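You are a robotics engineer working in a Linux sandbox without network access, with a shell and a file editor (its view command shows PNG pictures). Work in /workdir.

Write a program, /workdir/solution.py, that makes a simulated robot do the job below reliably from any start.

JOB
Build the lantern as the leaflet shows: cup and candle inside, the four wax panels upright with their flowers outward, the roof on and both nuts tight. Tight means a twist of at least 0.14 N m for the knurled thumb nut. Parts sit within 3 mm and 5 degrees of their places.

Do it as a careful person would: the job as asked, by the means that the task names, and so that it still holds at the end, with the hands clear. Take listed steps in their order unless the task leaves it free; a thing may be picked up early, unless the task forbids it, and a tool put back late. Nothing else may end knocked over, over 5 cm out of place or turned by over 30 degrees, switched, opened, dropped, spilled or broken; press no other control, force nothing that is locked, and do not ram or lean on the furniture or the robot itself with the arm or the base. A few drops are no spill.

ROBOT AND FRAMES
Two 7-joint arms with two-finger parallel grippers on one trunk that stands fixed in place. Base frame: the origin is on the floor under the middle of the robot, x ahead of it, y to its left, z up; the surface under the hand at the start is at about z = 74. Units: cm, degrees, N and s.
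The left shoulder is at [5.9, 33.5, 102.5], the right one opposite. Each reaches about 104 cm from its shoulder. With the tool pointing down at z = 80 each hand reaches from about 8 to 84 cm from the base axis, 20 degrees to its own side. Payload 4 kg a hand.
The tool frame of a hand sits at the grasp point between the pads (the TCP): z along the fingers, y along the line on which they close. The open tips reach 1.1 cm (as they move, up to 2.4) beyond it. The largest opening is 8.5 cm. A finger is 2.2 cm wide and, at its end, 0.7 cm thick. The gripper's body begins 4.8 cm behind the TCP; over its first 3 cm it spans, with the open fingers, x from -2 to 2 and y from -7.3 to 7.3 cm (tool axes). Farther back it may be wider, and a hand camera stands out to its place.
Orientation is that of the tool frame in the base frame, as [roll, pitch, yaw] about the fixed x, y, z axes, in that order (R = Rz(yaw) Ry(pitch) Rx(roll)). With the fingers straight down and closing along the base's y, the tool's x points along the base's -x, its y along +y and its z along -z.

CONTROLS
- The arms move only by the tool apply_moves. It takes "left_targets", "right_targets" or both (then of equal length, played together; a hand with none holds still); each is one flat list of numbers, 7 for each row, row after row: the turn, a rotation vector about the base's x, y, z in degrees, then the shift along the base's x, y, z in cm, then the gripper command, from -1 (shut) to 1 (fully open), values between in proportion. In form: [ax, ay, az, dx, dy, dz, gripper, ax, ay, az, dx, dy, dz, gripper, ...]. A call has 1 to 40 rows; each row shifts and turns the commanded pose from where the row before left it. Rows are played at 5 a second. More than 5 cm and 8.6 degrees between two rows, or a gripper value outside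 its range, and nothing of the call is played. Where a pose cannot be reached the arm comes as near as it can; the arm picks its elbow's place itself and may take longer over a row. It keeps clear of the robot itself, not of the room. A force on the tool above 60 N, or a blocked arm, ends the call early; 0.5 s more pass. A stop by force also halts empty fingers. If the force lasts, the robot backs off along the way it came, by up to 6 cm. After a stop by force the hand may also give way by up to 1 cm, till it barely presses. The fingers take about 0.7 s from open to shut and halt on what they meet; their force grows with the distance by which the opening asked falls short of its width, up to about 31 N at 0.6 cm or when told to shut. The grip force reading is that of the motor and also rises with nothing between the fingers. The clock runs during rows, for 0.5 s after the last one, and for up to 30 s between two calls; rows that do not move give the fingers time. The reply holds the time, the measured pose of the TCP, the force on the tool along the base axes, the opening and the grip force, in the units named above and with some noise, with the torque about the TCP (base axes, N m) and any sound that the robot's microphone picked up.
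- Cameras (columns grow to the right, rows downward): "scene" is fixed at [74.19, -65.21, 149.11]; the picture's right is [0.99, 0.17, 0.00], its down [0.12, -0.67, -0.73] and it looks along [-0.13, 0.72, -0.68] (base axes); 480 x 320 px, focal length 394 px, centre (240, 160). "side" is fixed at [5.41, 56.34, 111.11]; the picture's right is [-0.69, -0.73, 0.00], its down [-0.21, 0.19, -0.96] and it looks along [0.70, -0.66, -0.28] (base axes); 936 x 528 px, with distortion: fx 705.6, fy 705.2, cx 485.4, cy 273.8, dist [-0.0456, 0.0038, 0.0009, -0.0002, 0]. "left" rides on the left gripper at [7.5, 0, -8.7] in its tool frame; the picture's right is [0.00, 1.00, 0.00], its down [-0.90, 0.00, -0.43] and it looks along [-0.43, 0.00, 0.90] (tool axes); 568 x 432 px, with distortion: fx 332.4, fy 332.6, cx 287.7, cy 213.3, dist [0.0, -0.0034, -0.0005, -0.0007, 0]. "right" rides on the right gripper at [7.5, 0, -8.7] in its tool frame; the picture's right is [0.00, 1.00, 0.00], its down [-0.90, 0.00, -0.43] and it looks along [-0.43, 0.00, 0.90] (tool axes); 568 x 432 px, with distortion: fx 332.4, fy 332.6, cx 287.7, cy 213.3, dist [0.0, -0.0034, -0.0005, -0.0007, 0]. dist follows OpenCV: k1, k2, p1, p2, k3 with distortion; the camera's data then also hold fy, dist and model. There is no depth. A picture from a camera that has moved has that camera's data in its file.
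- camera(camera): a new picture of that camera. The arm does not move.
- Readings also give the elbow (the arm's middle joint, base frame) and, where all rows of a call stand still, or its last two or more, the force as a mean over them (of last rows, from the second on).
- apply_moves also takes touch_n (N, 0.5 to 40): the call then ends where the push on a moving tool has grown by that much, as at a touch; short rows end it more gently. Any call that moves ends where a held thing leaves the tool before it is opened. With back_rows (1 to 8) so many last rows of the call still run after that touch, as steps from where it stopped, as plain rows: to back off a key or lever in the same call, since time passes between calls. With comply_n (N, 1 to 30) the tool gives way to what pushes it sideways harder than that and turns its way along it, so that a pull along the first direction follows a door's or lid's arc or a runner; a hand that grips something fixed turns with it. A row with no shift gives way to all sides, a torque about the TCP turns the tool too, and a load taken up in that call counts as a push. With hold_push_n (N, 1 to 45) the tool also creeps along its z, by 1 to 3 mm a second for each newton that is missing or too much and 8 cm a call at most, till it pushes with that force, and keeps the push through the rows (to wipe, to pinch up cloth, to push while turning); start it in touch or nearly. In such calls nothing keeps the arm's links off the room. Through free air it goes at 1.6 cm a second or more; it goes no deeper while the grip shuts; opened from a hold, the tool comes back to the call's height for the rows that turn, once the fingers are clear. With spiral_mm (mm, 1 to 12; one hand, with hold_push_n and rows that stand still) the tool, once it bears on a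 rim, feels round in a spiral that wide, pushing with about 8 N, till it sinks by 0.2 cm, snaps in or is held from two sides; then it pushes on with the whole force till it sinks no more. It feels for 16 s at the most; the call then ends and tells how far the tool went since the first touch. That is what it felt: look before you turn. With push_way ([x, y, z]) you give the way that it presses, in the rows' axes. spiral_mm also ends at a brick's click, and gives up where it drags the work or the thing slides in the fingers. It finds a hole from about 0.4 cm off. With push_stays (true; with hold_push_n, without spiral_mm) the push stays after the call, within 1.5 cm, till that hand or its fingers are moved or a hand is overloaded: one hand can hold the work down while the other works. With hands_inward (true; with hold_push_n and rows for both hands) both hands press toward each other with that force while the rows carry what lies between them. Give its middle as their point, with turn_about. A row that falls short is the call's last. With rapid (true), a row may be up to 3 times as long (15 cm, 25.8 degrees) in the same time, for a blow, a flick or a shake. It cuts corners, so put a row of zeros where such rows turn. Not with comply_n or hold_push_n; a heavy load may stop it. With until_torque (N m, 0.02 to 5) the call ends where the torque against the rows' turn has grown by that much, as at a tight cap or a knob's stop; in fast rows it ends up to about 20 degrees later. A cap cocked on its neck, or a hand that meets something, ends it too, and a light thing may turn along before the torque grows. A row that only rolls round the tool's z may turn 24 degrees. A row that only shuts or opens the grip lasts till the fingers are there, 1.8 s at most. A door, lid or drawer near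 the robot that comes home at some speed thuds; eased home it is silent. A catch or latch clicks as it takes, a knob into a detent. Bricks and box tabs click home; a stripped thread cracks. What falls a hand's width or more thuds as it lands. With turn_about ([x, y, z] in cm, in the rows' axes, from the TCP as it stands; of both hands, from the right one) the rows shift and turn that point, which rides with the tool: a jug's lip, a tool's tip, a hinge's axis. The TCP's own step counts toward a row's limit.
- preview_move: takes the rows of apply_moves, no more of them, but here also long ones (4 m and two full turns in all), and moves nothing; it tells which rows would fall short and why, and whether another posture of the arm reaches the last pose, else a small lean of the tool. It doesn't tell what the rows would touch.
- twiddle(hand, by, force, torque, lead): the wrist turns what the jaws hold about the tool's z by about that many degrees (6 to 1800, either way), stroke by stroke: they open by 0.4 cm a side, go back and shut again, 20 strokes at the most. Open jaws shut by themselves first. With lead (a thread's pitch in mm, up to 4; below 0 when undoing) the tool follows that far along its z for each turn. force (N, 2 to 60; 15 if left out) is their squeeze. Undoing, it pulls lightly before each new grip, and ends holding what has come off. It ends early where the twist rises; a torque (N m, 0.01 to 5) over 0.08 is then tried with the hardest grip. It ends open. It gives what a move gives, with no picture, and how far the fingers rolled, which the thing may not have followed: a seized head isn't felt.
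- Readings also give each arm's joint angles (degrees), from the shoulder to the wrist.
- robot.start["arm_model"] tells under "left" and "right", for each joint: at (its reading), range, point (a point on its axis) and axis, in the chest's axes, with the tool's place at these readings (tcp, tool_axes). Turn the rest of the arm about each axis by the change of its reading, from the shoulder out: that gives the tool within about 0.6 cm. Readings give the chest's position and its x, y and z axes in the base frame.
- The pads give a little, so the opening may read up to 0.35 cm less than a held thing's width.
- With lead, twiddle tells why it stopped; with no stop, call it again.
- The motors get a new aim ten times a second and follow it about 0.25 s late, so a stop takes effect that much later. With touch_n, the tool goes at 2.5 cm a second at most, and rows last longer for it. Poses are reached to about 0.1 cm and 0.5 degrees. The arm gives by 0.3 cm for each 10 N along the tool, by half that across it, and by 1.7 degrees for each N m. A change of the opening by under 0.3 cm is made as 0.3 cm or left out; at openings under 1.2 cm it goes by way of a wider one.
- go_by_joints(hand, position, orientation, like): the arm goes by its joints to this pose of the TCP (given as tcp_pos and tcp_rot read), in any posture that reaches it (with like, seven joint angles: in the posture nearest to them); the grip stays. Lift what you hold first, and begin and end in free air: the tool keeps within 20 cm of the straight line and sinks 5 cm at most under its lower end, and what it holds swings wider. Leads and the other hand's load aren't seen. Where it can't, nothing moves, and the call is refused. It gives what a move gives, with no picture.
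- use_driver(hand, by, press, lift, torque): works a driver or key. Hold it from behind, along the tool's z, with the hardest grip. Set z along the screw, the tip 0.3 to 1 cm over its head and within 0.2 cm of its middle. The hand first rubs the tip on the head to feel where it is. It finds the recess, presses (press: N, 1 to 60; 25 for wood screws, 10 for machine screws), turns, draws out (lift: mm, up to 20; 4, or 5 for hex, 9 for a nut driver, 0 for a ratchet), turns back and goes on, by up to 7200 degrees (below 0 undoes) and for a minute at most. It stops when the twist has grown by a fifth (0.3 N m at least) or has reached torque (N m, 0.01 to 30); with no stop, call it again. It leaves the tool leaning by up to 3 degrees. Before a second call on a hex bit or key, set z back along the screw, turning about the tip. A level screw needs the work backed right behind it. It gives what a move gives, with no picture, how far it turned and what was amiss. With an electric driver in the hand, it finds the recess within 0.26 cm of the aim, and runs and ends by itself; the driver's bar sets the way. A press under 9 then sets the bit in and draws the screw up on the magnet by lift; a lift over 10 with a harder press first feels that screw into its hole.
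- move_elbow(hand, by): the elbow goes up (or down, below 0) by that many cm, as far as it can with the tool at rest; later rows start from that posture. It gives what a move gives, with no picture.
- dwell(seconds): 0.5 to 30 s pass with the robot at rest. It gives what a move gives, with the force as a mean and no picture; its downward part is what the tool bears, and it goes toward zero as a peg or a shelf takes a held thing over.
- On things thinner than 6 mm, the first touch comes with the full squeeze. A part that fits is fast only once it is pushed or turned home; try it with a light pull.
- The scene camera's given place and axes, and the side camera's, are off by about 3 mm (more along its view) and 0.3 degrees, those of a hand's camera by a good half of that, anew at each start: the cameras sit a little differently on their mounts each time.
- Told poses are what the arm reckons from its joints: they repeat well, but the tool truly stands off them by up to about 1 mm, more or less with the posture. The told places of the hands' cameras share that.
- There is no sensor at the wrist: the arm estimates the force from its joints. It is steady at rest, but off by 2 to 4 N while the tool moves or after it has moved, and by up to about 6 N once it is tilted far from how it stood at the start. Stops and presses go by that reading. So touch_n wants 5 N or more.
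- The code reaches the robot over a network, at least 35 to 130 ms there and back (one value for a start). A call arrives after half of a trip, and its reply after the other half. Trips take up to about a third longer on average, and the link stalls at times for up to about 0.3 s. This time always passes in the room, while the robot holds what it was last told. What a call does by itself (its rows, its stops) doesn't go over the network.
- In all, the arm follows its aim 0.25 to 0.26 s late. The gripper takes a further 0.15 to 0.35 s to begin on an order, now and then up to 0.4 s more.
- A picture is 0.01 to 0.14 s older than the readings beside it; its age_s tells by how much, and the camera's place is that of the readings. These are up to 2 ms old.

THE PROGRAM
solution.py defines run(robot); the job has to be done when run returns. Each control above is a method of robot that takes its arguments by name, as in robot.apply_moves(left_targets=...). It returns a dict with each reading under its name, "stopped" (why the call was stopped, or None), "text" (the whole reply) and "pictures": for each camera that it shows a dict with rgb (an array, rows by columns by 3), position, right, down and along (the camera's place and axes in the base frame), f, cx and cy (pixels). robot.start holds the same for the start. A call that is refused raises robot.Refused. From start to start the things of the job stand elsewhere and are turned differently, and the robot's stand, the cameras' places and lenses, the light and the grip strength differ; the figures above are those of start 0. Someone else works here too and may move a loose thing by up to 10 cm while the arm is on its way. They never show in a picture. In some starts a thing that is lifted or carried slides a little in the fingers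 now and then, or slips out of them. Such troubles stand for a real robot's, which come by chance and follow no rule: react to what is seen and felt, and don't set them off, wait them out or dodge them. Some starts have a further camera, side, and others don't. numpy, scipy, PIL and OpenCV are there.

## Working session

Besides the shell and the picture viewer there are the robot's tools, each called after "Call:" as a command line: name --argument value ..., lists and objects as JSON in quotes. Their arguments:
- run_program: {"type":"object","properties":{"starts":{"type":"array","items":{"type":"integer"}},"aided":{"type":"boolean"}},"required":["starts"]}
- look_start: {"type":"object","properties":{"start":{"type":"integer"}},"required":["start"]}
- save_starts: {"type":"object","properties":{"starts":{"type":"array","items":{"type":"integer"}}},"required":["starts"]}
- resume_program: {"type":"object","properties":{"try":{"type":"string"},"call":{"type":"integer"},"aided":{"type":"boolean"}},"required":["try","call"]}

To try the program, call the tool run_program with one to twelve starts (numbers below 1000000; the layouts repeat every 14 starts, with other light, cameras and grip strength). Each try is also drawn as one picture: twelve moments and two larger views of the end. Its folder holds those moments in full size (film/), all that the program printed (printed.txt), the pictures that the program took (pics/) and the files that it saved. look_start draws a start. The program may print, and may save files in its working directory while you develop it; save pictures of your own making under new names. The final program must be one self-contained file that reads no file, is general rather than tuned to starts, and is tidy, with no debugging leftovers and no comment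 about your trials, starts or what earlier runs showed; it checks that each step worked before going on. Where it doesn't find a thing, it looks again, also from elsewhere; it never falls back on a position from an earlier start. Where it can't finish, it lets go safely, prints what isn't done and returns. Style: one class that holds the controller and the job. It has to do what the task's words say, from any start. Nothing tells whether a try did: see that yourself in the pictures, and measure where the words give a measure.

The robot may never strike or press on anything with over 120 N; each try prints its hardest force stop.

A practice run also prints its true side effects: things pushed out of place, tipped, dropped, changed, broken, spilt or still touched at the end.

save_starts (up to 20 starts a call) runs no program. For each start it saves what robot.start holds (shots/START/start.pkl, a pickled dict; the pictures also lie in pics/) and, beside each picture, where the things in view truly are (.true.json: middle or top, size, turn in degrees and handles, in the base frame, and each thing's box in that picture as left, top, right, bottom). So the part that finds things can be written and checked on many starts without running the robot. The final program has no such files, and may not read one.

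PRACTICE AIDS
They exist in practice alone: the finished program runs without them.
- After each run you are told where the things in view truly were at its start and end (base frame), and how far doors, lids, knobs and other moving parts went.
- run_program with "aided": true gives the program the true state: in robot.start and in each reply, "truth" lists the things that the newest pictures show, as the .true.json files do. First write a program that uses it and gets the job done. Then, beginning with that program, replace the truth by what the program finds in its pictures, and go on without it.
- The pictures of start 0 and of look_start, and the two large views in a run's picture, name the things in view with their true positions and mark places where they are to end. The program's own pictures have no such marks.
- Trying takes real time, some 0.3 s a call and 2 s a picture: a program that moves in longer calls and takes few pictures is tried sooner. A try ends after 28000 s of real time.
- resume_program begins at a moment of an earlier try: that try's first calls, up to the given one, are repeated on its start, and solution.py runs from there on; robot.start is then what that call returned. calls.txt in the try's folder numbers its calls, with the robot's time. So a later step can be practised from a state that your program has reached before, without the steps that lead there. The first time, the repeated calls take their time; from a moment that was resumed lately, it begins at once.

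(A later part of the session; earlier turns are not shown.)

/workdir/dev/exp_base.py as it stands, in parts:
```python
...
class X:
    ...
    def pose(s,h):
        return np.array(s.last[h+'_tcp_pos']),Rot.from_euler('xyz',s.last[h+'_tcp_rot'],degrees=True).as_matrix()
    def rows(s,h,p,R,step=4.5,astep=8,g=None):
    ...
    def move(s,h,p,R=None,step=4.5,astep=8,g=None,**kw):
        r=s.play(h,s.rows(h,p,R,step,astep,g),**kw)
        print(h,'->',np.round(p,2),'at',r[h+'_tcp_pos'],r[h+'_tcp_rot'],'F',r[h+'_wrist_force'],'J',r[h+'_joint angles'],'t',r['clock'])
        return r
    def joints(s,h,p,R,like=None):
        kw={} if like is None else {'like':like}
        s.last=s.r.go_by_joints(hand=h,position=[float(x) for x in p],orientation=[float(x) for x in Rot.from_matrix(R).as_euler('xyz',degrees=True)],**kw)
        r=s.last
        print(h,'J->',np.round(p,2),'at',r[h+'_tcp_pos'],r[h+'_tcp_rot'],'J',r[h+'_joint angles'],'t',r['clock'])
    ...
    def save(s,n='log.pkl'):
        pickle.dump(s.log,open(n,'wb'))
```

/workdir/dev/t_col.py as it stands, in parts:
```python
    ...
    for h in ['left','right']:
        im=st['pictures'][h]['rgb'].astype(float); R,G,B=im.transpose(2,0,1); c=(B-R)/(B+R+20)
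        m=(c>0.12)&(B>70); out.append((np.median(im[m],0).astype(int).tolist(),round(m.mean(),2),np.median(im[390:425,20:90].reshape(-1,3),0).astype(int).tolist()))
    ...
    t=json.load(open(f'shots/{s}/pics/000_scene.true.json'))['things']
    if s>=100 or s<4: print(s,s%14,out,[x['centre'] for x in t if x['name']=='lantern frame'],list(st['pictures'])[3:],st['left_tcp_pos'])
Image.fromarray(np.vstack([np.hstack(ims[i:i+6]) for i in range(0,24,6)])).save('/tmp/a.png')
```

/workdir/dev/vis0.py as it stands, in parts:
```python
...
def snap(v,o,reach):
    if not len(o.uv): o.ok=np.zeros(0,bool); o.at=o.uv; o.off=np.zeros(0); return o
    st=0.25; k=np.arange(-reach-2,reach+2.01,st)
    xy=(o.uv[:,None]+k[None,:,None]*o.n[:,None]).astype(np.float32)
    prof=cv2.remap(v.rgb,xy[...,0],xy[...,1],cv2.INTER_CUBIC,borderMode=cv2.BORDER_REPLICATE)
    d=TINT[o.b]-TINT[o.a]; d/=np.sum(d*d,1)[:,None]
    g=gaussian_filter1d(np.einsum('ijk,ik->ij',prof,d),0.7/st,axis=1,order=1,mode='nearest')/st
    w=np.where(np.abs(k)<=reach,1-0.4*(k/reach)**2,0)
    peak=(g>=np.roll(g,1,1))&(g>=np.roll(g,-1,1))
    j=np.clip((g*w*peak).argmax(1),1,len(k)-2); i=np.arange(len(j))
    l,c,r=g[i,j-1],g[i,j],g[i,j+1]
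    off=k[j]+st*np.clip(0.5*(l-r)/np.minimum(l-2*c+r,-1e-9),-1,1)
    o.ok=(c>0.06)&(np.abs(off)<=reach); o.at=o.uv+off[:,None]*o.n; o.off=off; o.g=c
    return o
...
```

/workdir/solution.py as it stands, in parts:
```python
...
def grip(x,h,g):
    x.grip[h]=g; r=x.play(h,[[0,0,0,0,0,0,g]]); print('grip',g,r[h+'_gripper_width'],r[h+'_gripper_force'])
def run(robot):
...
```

View /tmp/a.png

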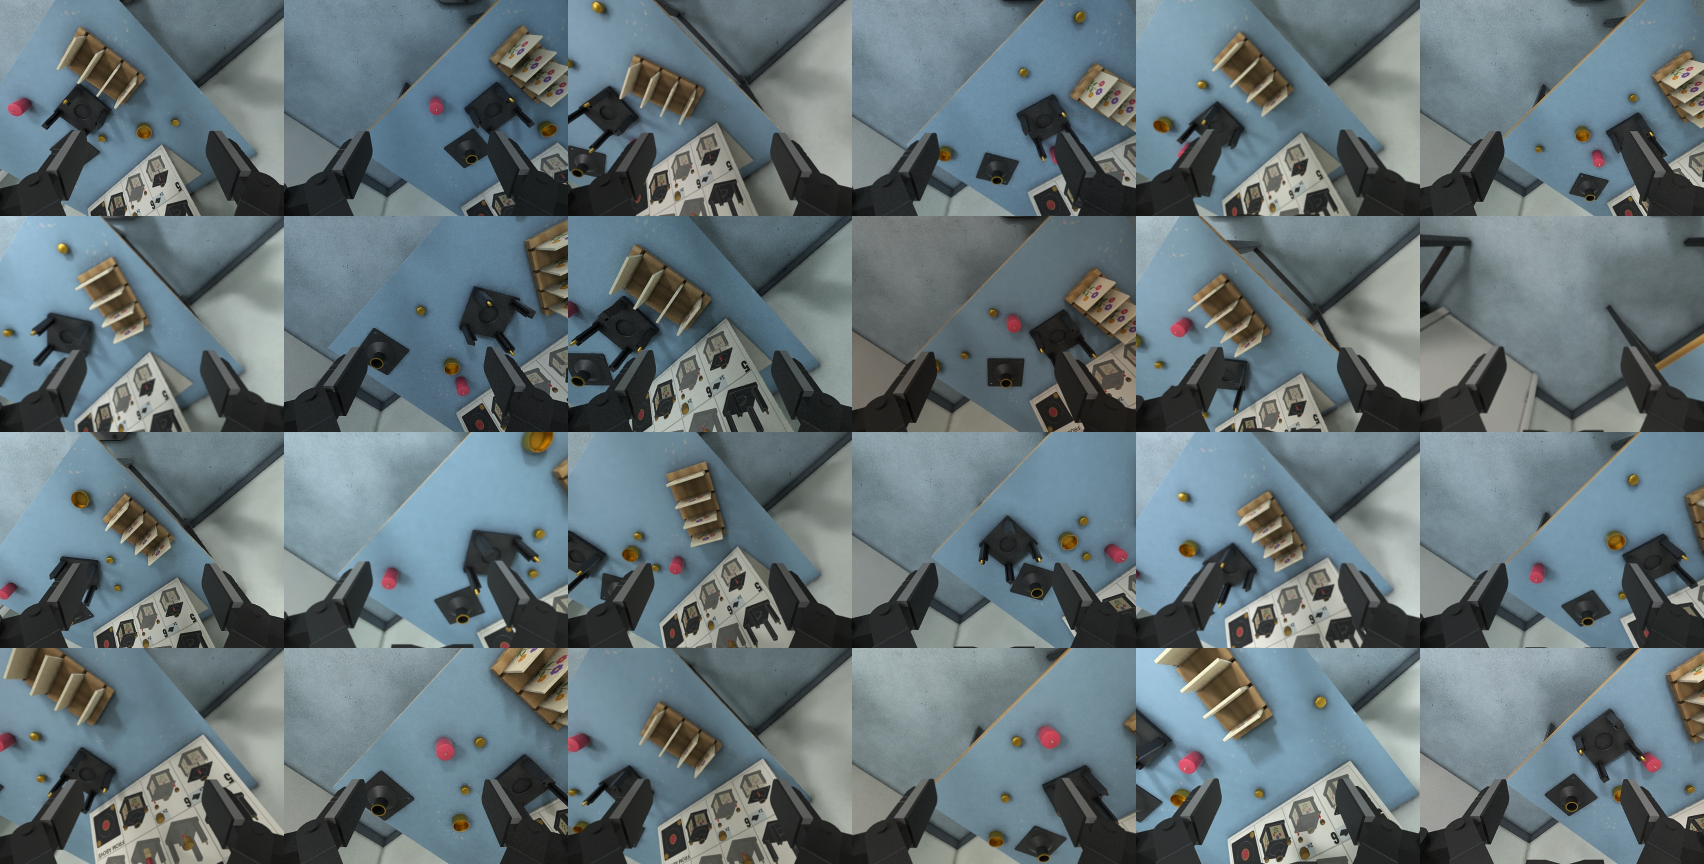

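```bash
cd /workdir; cat > src/a_vision.py <<'E'
"""Builds the wax panel lantern: cup, candle, four panels, roof and two thumb nuts.

Things are found by matching simple solid models to the pictures of the hand cameras.
Lengths are in cm, angles in degrees and forces in N; a pose is a 4 x 4 matrix.
"""
from types import SimpleNamespace as Record

import cv2
import numpy as np
from numpy.linalg import inv, norm
from scipy.ndimage import gaussian_filter1d
from scipy.spatial import ConvexHull
from scipy.spatial.transform import Rotation

# ---------------------------------------------------------------- poses

UP = np.array([0.0, 0.0, 1.0])


def pose(place=(0, 0, 0), turn=(0, 0, 0)):
    """The pose with this origin and this rotation vector."""
    T = np.eye(4)
    T[:3, :3] = Rotation.from_rotvec(turn, degrees=True).as_matrix()
    T[:3, 3] = place
    return T


def put(T, points):
    return np.asarray(points, float) @ T[:3, :3].T + T[:3, 3]


def turn_of(T):
    return Rotation.from_matrix(T[:3, :3]).as_rotvec(degrees=True)


def bearing(vector):
    return np.degrees(np.arctan2(vector[1], vector[0]))


def toward(angle):
    return np.array([np.cos(np.radians(angle)), np.sin(np.radians(angle)), 0.0])


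def wrap(angle):
    return (angle + 180) % 360 - 180


def tilt_of(T):
    """The angle between a pose's z axis and the vertical."""
    return np.degrees(np.arccos(np.clip(T[2, 2], -1, 1)))


def downward(place, heading, lean=0.0):
    """A tool pose with the fingers down, the camera toward heading and the tips leaning that way."""
    return pose(place, heading * UP) @ pose(turn=(180, 0, 0)) @ pose(turn=(0, lean, 0))


# ---------------------------------------------------------------- solid models

TABLE, DARK, BRASS, RED, WAX, WOOD, UNKNOWN = range(7)
COLOURS = np.array([[115, 145, 168], [48, 49, 51], [150, 120, 35], [185, 55, 80],
                    [190, 185, 165], [130, 98, 62], [0, 0, 0]], np.float32)


def circle(radius, x=0.0, y=0.0, count=32):
    angles = np.arange(count) * 2 * np.pi / count
    return np.c_[x + radius * np.cos(angles), y + radius * np.sin(angles)]


def box(x0, x1, y0, y1):
    return np.array([[x0, y0], [x1, y0], [x1, y1], [x0, y1]], float)


def rounded(half_x, half_y, radius):
    angles = np.radians(np.add.outer([0, 90, 180, 270], [0, 22.5, 45, 67.5, 90])).ravel()
    centres = np.repeat([[1, 1], [-1, 1], [-1, -1], [1, -1]], 5, 0) * [half_x - radius, half_y - radius]
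    return centres + radius * np.c_[np.cos(angles), np.sin(angles)]


def at_height(points, z):
    return np.c_[points, np.full(len(points), z)]


def solid(foot, z0, z1, stuff, top=None):
    """A convex prism or frustum, as its face planes and its edges (two ends, two face normals)."""
    low, high = at_height(foot, z0), at_height(foot if top is None else top, z1)
    next_low, next_high = np.roll(low, -1, 0), np.roll(high, -1, 0)
    side = np.cross(next_low - low, high - low)
    side /= norm(side, axis=1)[:, None]
    side *= np.sign(np.sum(side * (low + high - (low + high).mean(0)), 1))[:, None]
    up = np.tile(UP, (len(low), 1))
    planes = np.r_[np.c_[side, np.sum(side * low, 1)], [[0, 0, -1, -z0], [0, 0, 1, z1]]]
    edges = np.concatenate([np.stack([low, next_low, side, -up], 1), np.stack([high, next_high, side, up], 1),
                            np.stack([low, high, side, np.roll(side, 1, 0)], 1)])
    return Record(planes=planes, edges=edges, first=np.array([0]), stuff=np.array([stuff]))


def joined(*shapes):
    starts = np.cumsum([0] + [len(shape.planes) for shape in shapes])
    return Record(planes=np.concatenate([shape.planes for shape in shapes]),
                  edges=np.concatenate([shape.edges for shape in shapes]),
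                  first=np.concatenate([shape.first + start for shape, start in zip(shapes, starts)]),
                  stuff=np.concatenate([shape.stuff for shape in shapes]))


def moved(shape, T):
    normals = shape.planes[:, :3] @ T[:3, :3].T
    edges = shape.edges @ T[:3, :3].T
    edges[:, :2] += T[:3, 3]
    return Record(planes=np.c_[normals, shape.planes[:, 3] + normals @ T[:3, 3]], edges=edges,
                  first=shape.first, stuff=shape.stuff)


def distance(shape, points):
    """A lower bound of each point's distance from the shape."""
    beyond = points @ shape.planes[:, :3].T - shape.planes[:, 3]
    return np.maximum.reduceat(beyond, shape.first, axis=-1).min(-1)


def cast(shape, eye, points):
    """Where the rays from the eye first meet the shape (1 is at the points), and what stuff they meet."""
    slope = (points - eye) @ shape.planes[:, :3].T
    slope[np.abs(slope) < 1e-9] = 1e-9
    way = (shape.planes[:, 3] - shape.planes[:, :3] @ eye) / slope
    enter = np.maximum.reduceat(np.where(slope < 0, way, -np.inf), shape.first, 1)
    leave = np.minimum.reduceat(np.where(slope > 0, way, np.inf), shape.first, 1)
    enter[(enter > leave) | (enter < 0)] = np.inf
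    first = enter.min(1)
    return first, np.where(np.isinf(first), TABLE, shape.stuff[enter.argmin(1)])


# ---------------------------------------------------------------- the kit

TABLE_Z = 74.0
BASE_TOP, POST_TOP, STUD_TOP = 1.4, 8.7, 10.0
RECESS_FLOOR, CUP_FLOOR, ROOF_PLATE = 1.0, 0.2, 0.3
GROOVE = 4.6
PANEL_HEIGHT, SLOT_FLOOR = 7.2, 0.6
SLOTS = (-7.2, -2.4, 2.4, 7.2)
CORNERS = np.array([[1, 1], [-1, 1], [-1, -1], [1, -1]])
STUDS = GROOVE * CORNERS[::2]


def frame_shape():
    solids = [solid(rounded(5.7, 5.7, 0.4), 0.12, BASE_TOP, DARK)]
    for corner in CORNERS:
        for section in (box(4.0, 5.2, 4.0, 5.2), box(3.6, 4.01, 4.85, 5.2), box(4.85, 5.2, 3.6, 4.01),
                        box(3.6, 4.1, 3.6, 4.1)):
            solids.append(solid(section * corner, BASE_TOP, POST_TOP, DARK))
    for x, y in STUDS:
        shank = circle(0.3, x, y, 16)
        solids += [solid(shank, POST_TOP, STUD_TOP - 0.18, BRASS),
                   solid(shank, STUD_TOP - 0.18, STUD_TOP, BRASS, circle(0.18, x, y, 16))]
    return joined(*solids)


def square_ring(half_x, half_y, count=4):
    corners = CORNERS * [half_x, half_y]
    return np.concatenate([a + (b - a) * k / count for a, b in zip(corners, np.roll(corners, 1, 0))
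                           for k in range(count)]).reshape(-1, 2)


def row(x0, x1, y, count):
    return np.c_[np.linspace(x0, x1, count), np.full(count, y)]


# Each kind has a shape, the turn after which it looks the same (0 if round), its radius on the table,
# and probes: points at one height that show a certain colour from every side.
KINDS = {
    'frame': Record(
        shape=frame_shape(), period=180, radius=8.0,
        probes=[('dark', 0.8, np.r_[square_ring(5.0, 5.0), circle(2.0, count=4)]),
                ('dark', 5.0, GROOVE * CORNERS), ('dark', 7.8, GROOVE * CORNERS), ('warm', 9.3, STUDS),
                ('free', 0.0, square_ring(7.0, 7.0))]),
    'cup': Record(
        shape=solid(circle(2.2), 0, 2.2, BRASS), period=0, radius=2.2,
        probes=[('gold', 1.0, circle(0.9, count=6)), ('warm', 1.8, circle(1.8, count=10)),
                ('free', 0.0, circle(3.4, count=12))]),
    'candle': Record(
        shape=solid(circle(1.8), 0, 4.5, RED), period=0, radius=1.8,
        probes=[('red', 1.0, circle(1.2, count=8)), ('red', 4.0, circle(1.3, count=8)),
                ('free', 0.0, circle(3.2, count=12))]),
    'roof': Record(
        shape=joined(solid(rounded(5.8, 5.8, 0.5), 0, ROOF_PLATE, DARK),
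                     solid(circle(3.6), ROOF_PLATE, 1.8, DARK, circle(1.69)), solid(circle(1.69), 1.8, 4.3, DARK),
                     solid(circle(1.75), 4.3, 4.6, BRASS), solid(circle(1.45), 4.3, 4.601, DARK)),
        period=90, radius=8.0,
        probes=[('dark', 0.2, square_ring(5.1, 5.1)), ('warm', 4.5, circle(1.6, count=12)),
                ('dark', 4.5, circle(0.5, count=4)), ('free', 0.0, square_ring(6.8, 6.8))]),
    'nut': Record(
        shape=joined(solid(circle(0.68), 0, 0.55, BRASS), solid(circle(1.03), 0.55, 1.55, BRASS),
                     solid(circle(1.03), 1.55, 1.7, BRASS, circle(0.9))),
        period=0, radius=1.05,
        probes=[('gold', 1.2, circle(0.3, count=3)), ('warm', 1.2, circle(0.7, count=6)),
                ('free', 0.0, circle(2.0, count=10)), ('free', 1.2, circle(1.7, count=10))]),
    'block': Record(
        shape=joined(*[solid(box(-4.8, 4.8, y0, y1), 0, 2.0, WOOD) for y0, y1 in
                       ((-9.2, -7.58), (-6.82, -2.78), (-2.02, 2.02), (2.78, 6.82), (7.58, 9.2))]),
        period=180, radius=10.4,
        probes=[('timber', 1.8, square_ring(4.3, 8.7, 6)),
                ('warm', 1.8, np.concatenate([row(-3, 3, y, 3) for y in (-8.5, -4.8, 0, 4.8, 8.5)])),
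                ('free', 0.0, square_ring(5.9, 10.3, 6))]),
    'panel': Record(
        shape=moved(solid(rounded(3.95, 3.6, 0.08), -0.25, 0.25, WAX), pose((0, 0, 3.6), (90, 0, 0))),
        period=180, radius=4.0,
        probes=[('pale', 7.0, row(-3.5, 3.5, 0, 8))]),
    'leaflet': Record(
        shape=solid(box(-21, 21, 0, 19.5), 0, 26.5, UNKNOWN, box(-21, 21, 18.5, 19.5)), period=360, radius=21.0,
        probes=[('pale', 0.6, row(-20, 20, 0.7, 15)), ('solid', 6.0, row(-20, 20, 5.5, 9)),
                ('solid', 0.0, row(-19, 19, 9.0, 9)), ('free', 0.0, row(-20, 20, -1.2, 15)),
                ('free', 0.0, np.array([[-22.5, 1.0], [22.5, 1.0], [-22.5, 4.0], [22.5, 4.0]]))]),
}

# ---------------------------------------------------------------- the hand

CAMERA = pose((7.5, 0, -8.7)) @ pose(turn=(0, -25.48, 0)) @ pose(turn=(0, 0, 90))
FULL_OPENING = 8.5
PAD_LENGTH, PAD_HALF_WIDTH, PAD_THICKNESS = 3.75, 1.1, 0.7


def tip_reach(opening):
    """How far the finger tips reach beyond the TCP; they advance as the linkage shuts."""
    return np.sqrt(32.66 - (opening / 2 - 0.5) ** 2) - 3.2


def pads_shape(opening):
    face = rounded(PAD_HALF_WIDTH, PAD_LENGTH / 2, 0.35)
    pad = solid(face, -PAD_THICKNESS / 2, PAD_THICKNESS / 2, DARK)
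    y, z = (opening + PAD_THICKNESS) / 2, tip_reach(opening) - PAD_LENGTH / 2
    return joined(*[moved(pad, pose((0, side * y, z), (90, 0, 0))) for side in (-1, 1)])


def links_shape(opening):
    """A generous cover of the finger links behind the pads."""
    y, tip = opening / 2, tip_reach(opening)
    solids = []
    for side in ([1, -1], [1, 1]):
        solids += [solid(box(-0.9, 0.9, y + 0.6, y + 2.2) * side, tip - 3.5, tip - 0.1, UNKNOWN,
                         box(-0.9, 0.9, y + 0.6, y + 1.5) * side),
                   solid(box(-1.5, 1.5, y - 0.05, y + 2.4) * side, tip - 6.5, tip - 3.4, UNKNOWN),
                   solid(box(-2.0, 2.0, min(y + 0.3, 1.0), 7.5) * side, -8.0, tip - 4.4, UNKNOWN,
                         box(-2.0, 2.0, y + 0.3, y + 3.4) * side)]
    return joined(*solids)


def hand_balls(opening):
    """Balls (x, y, z, radius in the tool frame) that cover the gripper, its camera and the wrist."""
    y, tip = opening / 2, tip_reach(opening)
    balls = [(x, y + 0.4, tip - back, 0.5) for x in (-0.65, 0.65) for back in (0.5, 1.5, 2.5, 3.5)]
    balls += [(0, y + 0.8, tip - back, 0.8) for back in (1.5, 2.8)]
    balls += [(0, y + 1.3, tip - 4.7, 1.5), (0, min(y + 2.4, 5.6), tip - 6.3, 2.0), (0, 2.2, -6.6, 2.1),
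              (0, 4.9, -8.3, 2.0), (5.5, 2.5, -17.5, 2.6)]
    balls += [(x, -y, z, radius) for x, y, z, radius in balls]
    balls += [(0, 0, -z, 4.6) for z in (11, 14.5, 18, 22, 26, 30)] + [(7.9, 0, -9.8, 2.2), (5, 0, -11.5, 1.8)]
    return np.array(balls)


# ---------------------------------------------------------------- pictures

def ramp(value, low, high):
    return np.clip((value - low) / (high - low), 0, 1)


def tones(rgb):
    """Lightness, yellowness and redness, in which the stuffs differ whatever the shade."""
    log = np.log(np.maximum(rgb, 0) + 12)
    red, green, blue = np.moveaxis(log, -1, 0)
    return np.stack([log.mean(-1), np.minimum(red + green - 2 * blue, 1.0), np.minimum(2 * (red - green), 1.0)], -1)


TONES = tones(COLOURS)


def balanced(rgb):
    """The picture scaled so that the table, its bluest wide area, has the usual colour."""
    rgb = rgb.astype(np.float32)
    pixels = cv2.blur(rgb, (5, 5))[::4, ::4].reshape(-1, 3)
    pixels = pixels[pixels[:, 2] > 0.6 * np.percentile(pixels[:, 2], 80)]
    blueness = (pixels[:, 2] - pixels[:, 0]) / (pixels[:, 2] + pixels[:, 0] + 1)
    table = np.median(pixels[blueness >= np.percentile(blueness, 65)], 0)
    return rgb * (COLOURS[TABLE] / np.maximum(table, 1))


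def colour_maps(rgb):
    """For each colour name, how well each pixel fits it, from 0 to 1."""
    red, green, blue = np.moveaxis(cv2.GaussianBlur(rgb, (0, 0), 0.6), -1, 0)
    light = (red + green + blue) / COLOURS[TABLE].sum()
    warmth = (red - blue) / (red + blue + 20)
    yellow = (green - blue) / (green + blue + 20)
    free = ramp(light, 0.4, 0.52) * ramp(-warmth, 0.05, 0.1)
    warm = ramp(yellow, 0.06, 0.16)
    pale = ramp(light, 0.6, 0.8) * ramp(warmth, -0.08, -0.03) * ramp(-warmth, -0.24, -0.17)
    return {'free': free, 'solid': 1 - free, 'warm': warm, 'pale': pale, 'gold': ramp(yellow, 0.24, 0.38),
            'timber': np.maximum(warm, pale),
            'dark': ramp(-light, -0.7, -0.52) * ramp(-warmth, -0.2, -0.1) * (1 - free),
            'red': ramp((red - green) / (red + green + 20), 0.15, 0.3) * ramp(-yellow, -0.08, 0.0)}


def make_view(picture, mount, opening):
    """A hand camera's picture with its pose; mount corrects the told pose of the camera."""
    left, _, right = np.linalg.svd(np.c_[picture['right'], picture['down'], picture['along']])
    told = pose(picture['position'])
    told[:3, :3] = left @ right
    rgb = balanced(picture['rgb'])
    return Record(rgb=rgb, tones=tones(rgb), maps=None, T=told @ mount, tool=told @ inv(CAMERA), opening=opening,
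                  focal=np.array([picture['f'], picture.get('fy', picture['f'])]),
                  centre=np.array([picture['cx'], picture['cy']]) - 0.5, lens=picture.get('dist', np.zeros(5)))


def hand_in(view):
    return moved(joined(pads_shape(view.opening), links_shape(view.opening)), view.tool)


def project(view, points):
    local = (points - view.T[:3, 3]) @ view.T[:3, :3]
    depth = np.maximum(local[..., 2], 1e-3)
    x, y = np.clip(local[..., 0] / depth, -3, 3), np.clip(local[..., 1] / depth, -3, 3)
    k1, k2, p1, p2 = view.lens[:4]
    r2 = np.minimum(x * x + y * y, 2)
    scale = 1 + k1 * r2 + k2 * r2 * r2
    return np.stack([x * scale + 2 * p1 * x * y + p2 * (r2 + 2 * x * x),
                     y * scale + 2 * p2 * x * y + p1 * (r2 + 2 * y * y)], -1) * view.focal + view.centre


def sample(image, pixels):
    """The image's values at a two-dimensional array of pixel places; zero outside."""
    return cv2.remap(image, pixels.astype(np.float32), None, cv2.INTER_LINEAR)


def maps_of(view):
    """The view's colour maps, blanked where the hand hides the table; 'seen' marks the rest."""
    if view.maps is None:
        height, width = view.rgb.shape[:2]
        columns, rows = np.meshgrid(np.arange(2, width, 4), np.arange(2, height, 4))
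        rays = np.c_[(np.c_[columns.ravel(), rows.ravel()] - view.centre) / view.focal, np.ones(rows.size)]
        clear = np.isinf(cast(hand_in(view), view.T[:3, 3], put(view.T, rays))[0]).reshape(rows.shape)
        seen = cv2.erode(cv2.resize(clear.astype(np.float32), (width, height)), np.ones((9, 9), np.uint8))
        view.maps = {name: fits * seen for name, fits in colour_maps(view.rgb).items()}
        view.maps['seen'] = seen
    return view.maps


def evidence(views, colour, points):
    """How well points fit a colour: free space needs one view that sees the table, a solid needs them all."""
    pixels = [project(view, points) for view in views]
    fits = np.array([sample(maps_of(view)[colour], at) for view, at in zip(views, pixels)])
    seen = np.sum([sample(maps_of(view)['seen'], at) for view, at in zip(views, pixels)], 0)
    unseen = np.maximum(1 - seen, 0)
    return (fits.max(0) if colour == 'free' else fits.sum(0) / np.maximum(seen, 1)) + 0.35 * unseen


def search(views, kind, centre, span, step=0.4):
    """The likeliest standing places of a kind of thing around a centre, as (score, pose), the best first."""
    probes, period = KINDS[kind].probes, KINDS[kind].period
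    border = int(max(norm(points, axis=1).max() for _, _, points in probes) / step) + 2
    count = int(span / step)
    axis = np.arange(-count - border, count + border + 1) * step
    grid = np.stack(np.meshgrid(centre[0] + axis, centre[1] + axis, [TABLE_Z], indexing='ij'), -1)[:, :, 0]
    layers = [evidence(views, colour, grid + z * UP).astype(np.float32) for colour, z, _ in probes]
    size = 2 * count + 1
    best, best_yaw = np.zeros((size, size)), np.zeros((size, size))
    for yaw in np.arange(0, period or 1, 3 if kind == 'leaflet' else 5):
        score = 1.0
        for layer, (_, _, points) in zip(layers, probes):
            cells = np.round(points @ pose(turn=yaw * UP)[:2, :2].T / step).astype(int) + border
            score = score * (0.02 + sum(layer[i:i + size, j:j + size] for i, j in cells) / len(cells))
        best_yaw[score > best] = yaw
        best = np.maximum(best, score)
    best = cv2.GaussianBlur(best, (0, 0), 0.7) ** (1 / len(probes))
    places = grid[border:-border, border:-border]
    found = []
    for _ in range(5):
        cell = np.unravel_index(best.argmax(), best.shape)
        found.append((best[cell], pose(places[cell], best_yaw[cell] * UP)))
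        best[norm(places - places[cell], axis=2) < max(2.0, 0.6 * KINDS[kind].radius)] = 0
    return found


def outline(view, shape, around):
    """Visible points on the shape's edges where two stuffs meet in the picture."""
    eye = view.T[:3, 3]
    start, end, normal_a, normal_b = shape.edges.transpose(1, 0, 2)
    front_a, front_b = np.sum((eye - start) * normal_a, 1) > 0, np.sum((eye - start) * normal_b, 1) > 0
    shown = (front_a != front_b) | (front_a & (np.sum(normal_a * normal_b, 1) < 0.7))
    start, end = start[shown], end[shown]
    lengths = norm(project(view, start) - project(view, end), axis=1)
    counts = np.clip(np.round(lengths / 3), lengths > 0.5, 100).astype(int)
    edge = np.repeat(np.arange(len(counts)), counts)
    share = (np.arange(len(edge)) - np.repeat(np.cumsum(counts) - counts, counts) + 0.5) / counts[edge]
    points = start[edge] + (end - start)[edge] * share[:, None]
    across = np.cross((end - start)[edge], points - eye)
    across *= (norm(points - eye, axis=1) / norm(across, axis=1) / view.focal[0])[:, None]
    scene = joined(shape, *around)
    pixels = project(view, points)
    keep = np.all((pixels > 5) & (pixels < np.array(view.rgb.shape[1::-1]) - 6), 1)
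    keep[keep] = cast(scene, eye, points[keep])[0] > 0.998
    points, across, pixels = points[keep], across[keep], pixels[keep]
    far_a, a, b, far_b = [cast(scene, eye, points + k * across)[1] for k in (-2.5, -0.05, 0.05, 2.5)]
    keep = (a == far_a) & (b == far_b) & (a != b) & (a != UNKNOWN) & (b != UNKNOWN)
    keep &= norm(TONES[a] - TONES[b], axis=1) > 0.6
    normals = project(view, points + across) - pixels
    normals /= norm(normals, axis=1)[:, None]
    return Record(points=points[keep], pixels=pixels[keep], normals=normals[keep],
                  contrast=(TONES[b] - TONES[a])[keep])


def find_edges(view, line, reach):
    """For each outline point the nearest fitting edge in the picture, and whether there is one."""
    if not len(line.points):
        return line.pixels, np.zeros(0, bool)
    pitch = 0.25
    offsets = np.arange(-reach - 3, reach + 3.01, pitch)
    pixels = line.pixels[:, None] + offsets[:, None] * line.normals[:, None]
    index = np.arange(len(pixels))

    def slope(profiles, direction):
        along = np.einsum('ijk,ik->ij', profiles, direction) / (np.sum(direction ** 2, 1)[:, None] + 1e-6)
        return gaussian_filter1d(along, 0.7 / pitch, axis=1, order=1, mode='nearest') / pitch

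    rough = slope(sample(view.tones, pixels), line.contrast)
    peaks = (rough >= np.roll(rough, 1, 1)) & (rough >= np.roll(rough, -1, 1)) & (np.abs(offsets) <= reach)
    strength = rough * peaks * (1 - 0.4 * (offsets / reach) ** 2)
    peak = np.clip(strength.argmax(1), 8, len(offsets) - 9)
    colours = sample(view.rgb, pixels)
    fine = slope(colours, colours[index, peak + 7] - colours[index, peak - 7])
    top = np.where(np.abs(offsets - offsets[peak, None]) <= 1, fine, -np.inf).argmax(1)
    before, at, after = fine[index, top - 1], fine[index, top], fine[index, top + 1]
    shift = offsets[top] + pitch * np.clip(0.5 * (before - after) / np.minimum(before - 2 * at + after, -1e-9), -1, 1)
    return line.pixels + shift[:, None] * line.normals, strength.max(1) > 0.06


def align(trace, slack, reaches):
    """Finds the small motion (shift, turn) that lays outlines on the edges in their pictures.

    trace(motion) lists (view, outline, locate), where locate(other_motion) gives the outline's pixels.
    slack is the expected size of each of the six components. Returns the motion as a pose, the share of
    the outline that lies on edges, and the number of outline points.
    """
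    slack = np.maximum(slack, 1e-4)
    x, support, count = np.zeros(6), 0.0, 0
    for reach in reaches:
        marks = [(line, locate, *find_edges(view, line, reach)) for view, line, locate in trace(pose(x[:3], x[3:]))]
        count = sum(len(line.points) for line, *_ in marks)
        if count < 8:
            return pose(x[:3], x[3:]), 0.0, count

        def misses(x):
            motion = pose(x[:3], x[3:])
            return np.concatenate([np.sum((locate(motion) - edges) * line.normals, 1)[found]
                                   for line, locate, edges, found in marks])

        for _ in range(4):
            miss = misses(x)
            change = np.stack([(misses(x + 1e-3 * unit) - miss) / 1e-3 for unit in np.eye(6)], 1) * slack
            weighted = change.T / (1 + (miss / (0.25 * reach)) ** 2) / max(0.25 * reach, 0.8) ** 2
            x = x - slack * np.linalg.solve(weighted @ change + np.eye(6), weighted @ miss + x / slack)
        support = np.sum(np.abs(misses(x)) < 1.0) / count
    return pose(x[:3], x[3:]), support, count


def fit(views, shape, T, slack, around=(), pivot=None, reaches=(12, 6, 3, 2)):
    """Refines a shape's pose. slack is in the axes of pivot (the pose itself if left out)."""
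    pivot = T if pivot is None else pivot
    local = inv(pivot) @ T

    def trace(motion):
        traced = []
        for view in views:
            line = outline(view, moved(shape, pivot @ motion @ local), [hand_in(view), *around])
            points = put(inv(pivot @ motion), line.points)
            traced.append((view, line, lambda other, v=view, p=points: project(v, put(pivot @ other, p))))
        return traced

    motion, support, count = align(trace, slack, reaches)
    return Record(T=pivot @ motion @ local, support=support, count=count)


def fit_mount(views):
    """How a camera truly sits on its hand, judged by where the finger pads show in its pictures."""
    def trace(motion):
        traced = []
        for view in views:
            shift = view.tool @ motion
            line = outline(view, moved(pads_shape(view.opening), shift), [moved(links_shape(view.opening), shift)])
            points = put(inv(shift), line.points)
            traced.append((view, line, lambda other, v=view, p=points: project(v, put(v.tool @ other, p))))
        return traced

    motion, support, _ = align(trace, [0.2, 0.2, 0.2, 0.02, 0.02, 0.02], (14, 8, 4, 2, 2))
    return inv(CAMERA) @ inv(motion) @ CAMERA, support
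E
cat > dev/dv.py <<'E'
import sys,pickle,json; sys.path.insert(0,'/workdir/src')
import a_vision as V
from a_vision import *
from PIL import Image
np.set_printoptions(suppress=True,linewidth=170,precision=3)
def overlay(v,items,z=2,gain=1.0):
    im=cv2.resize(np.clip(v.rgb*gain,0,255).astype(np.uint8),None,fx=z,fy=z,interpolation=cv2.INTER_CUBIC)
    for shape,around in items:
        l=outline(v,shape,around); e,f=find_edges(v,l,2)
        for p,q,ok in zip(l.pixels,e,f):
            cv2.circle(im,tuple(np.round(((p+.5)*z-.5)*16).astype(int)),14,(0,255,0) if ok and norm(p-q)<.8 else (255,0,0),-1,cv2.LINE_AA,4)
    return im
def sheet(ims,nc,fn='/tmp/a.png',w=1600):
    while len(ims)%nc: ims.append(np.zeros_like(ims[0]))
    im=Image.fromarray(np.vstack([np.hstack(ims[i:i+nc]) for i in range(0,len(ims),nc)]))
    if im.width>w: im=im.resize((w,im.height*w//im.width),Image.LANCZOS)
    im.save(fn)
E
cat > dev/t_pads.py <<'E'
from dv import *
import time
M=[];t=time.time()
for s in list(range(14))+list(range(100,120)):
    st=pickle.load(open(f'/workdir/shots/{s}/start.pkl','rb'))
    for h in ['left','right']:
        v=make_view(st['pictures'][h],np.eye(4),st[h+'_gripper_width']); m,sup=fit_mount([v]); d=CAMERA@m@inv(CAMERA)
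        M.append(np.r_[d[:3,3],turn_of(d),sup])
        if abs(st[h+'_tcp_pos'][1])>36 or abs(wrap(st[h+'_tcp_rot'][2]-180))>3: print(s,h,st[h+'_tcp_pos'],st[h+'_tcp_rot'],st[h+'_joint angles'])
M=np.array(M); print(M.mean(0),M.std(0),M[:,6].min(),time.time()-t)
L=pickle.load(open('/workdir/runs/003_start5/log.pkl','rb'))
for i in [0,3,16,23,32]:
    v=make_view(L[i][1]['pictures']['right'],np.eye(4),8.53); m,sup=fit_mount([v]); print(m[:3,3],turn_of(m),sup)
D=pose([0.13,-0.142,-0.096],[0.164,-0.035,0.012]); print('ref',put(inv(CAMERA)@inv(CAMERA@D@inv(CAMERA))@CAMERA,[[0,0,10]])-[0,0,10], put(inv(m),[[0,0,10]])-[0,0,10], put(inv(D),[[0,0,10]])-[0,0,10])
ims=[]
v=make_view(L[32][1]['pictures']['right'],m,8.53); ims.append(overlay(v,[(moved(pads_shape(8.53),v.tool),[moved(links_shape(8.53),v.tool)])],3)[700:,:852]); 
mk=lambda v:(np.clip(v.rgb*1.5,0,255)*(1-.5*maps_of(v)['seen'][...,None]*np.array([1,1,0]))).astype(np.uint8)
a=mk(v)
v=make_view(L[33][1]['pictures']['right'],m,2.08); ims.append(overlay(v,[(moved(pads_shape(2.08),v.tool),[moved(links_shape(2.08),v.tool)])],3)[700:,426:1278])
b=mk(v); ims+=[cv2.resize(q[134:],(852,596)) for q in (a,b)]
sheet(ims,2,w=1300)
E
cd dev; python3 t_pads.py
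```

```text
105 right [46.58, -57.68, 102.57] [179.9, 0.0, -179.9] [-10.8, 25.4, 32.3, 80.8, -13.6, 77.8, -136.4]
[-0.01  -0.003  0.061  0.     0.001  0.     0.763] [0.141 0.116 0.17  0.002 0.    0.001 0.107] 0.43 3.028752565383911
[ 0.12  -0.227 -0.017] [ 0.001 -0.     0.001] 0.8679245283018868
[ 0.128 -0.233 -0.047] [ 0.001 -0.     0.   ] 0.7924528301886793
[ 0.122 -0.188 -0.077] [0.    0.001 0.003] 0.7904761904761904
[ 0.12  -0.227 -0.013] [0.001 0.    0.   ] 0.9056603773584906
[ 0.121 -0.223 -0.029] [0.001 0.    0.001] 0.9150943396226415
ref [[-0.124  0.171  0.096]] [[-0.121  0.224  0.029]] [[-0.124  0.171  0.096]]
```

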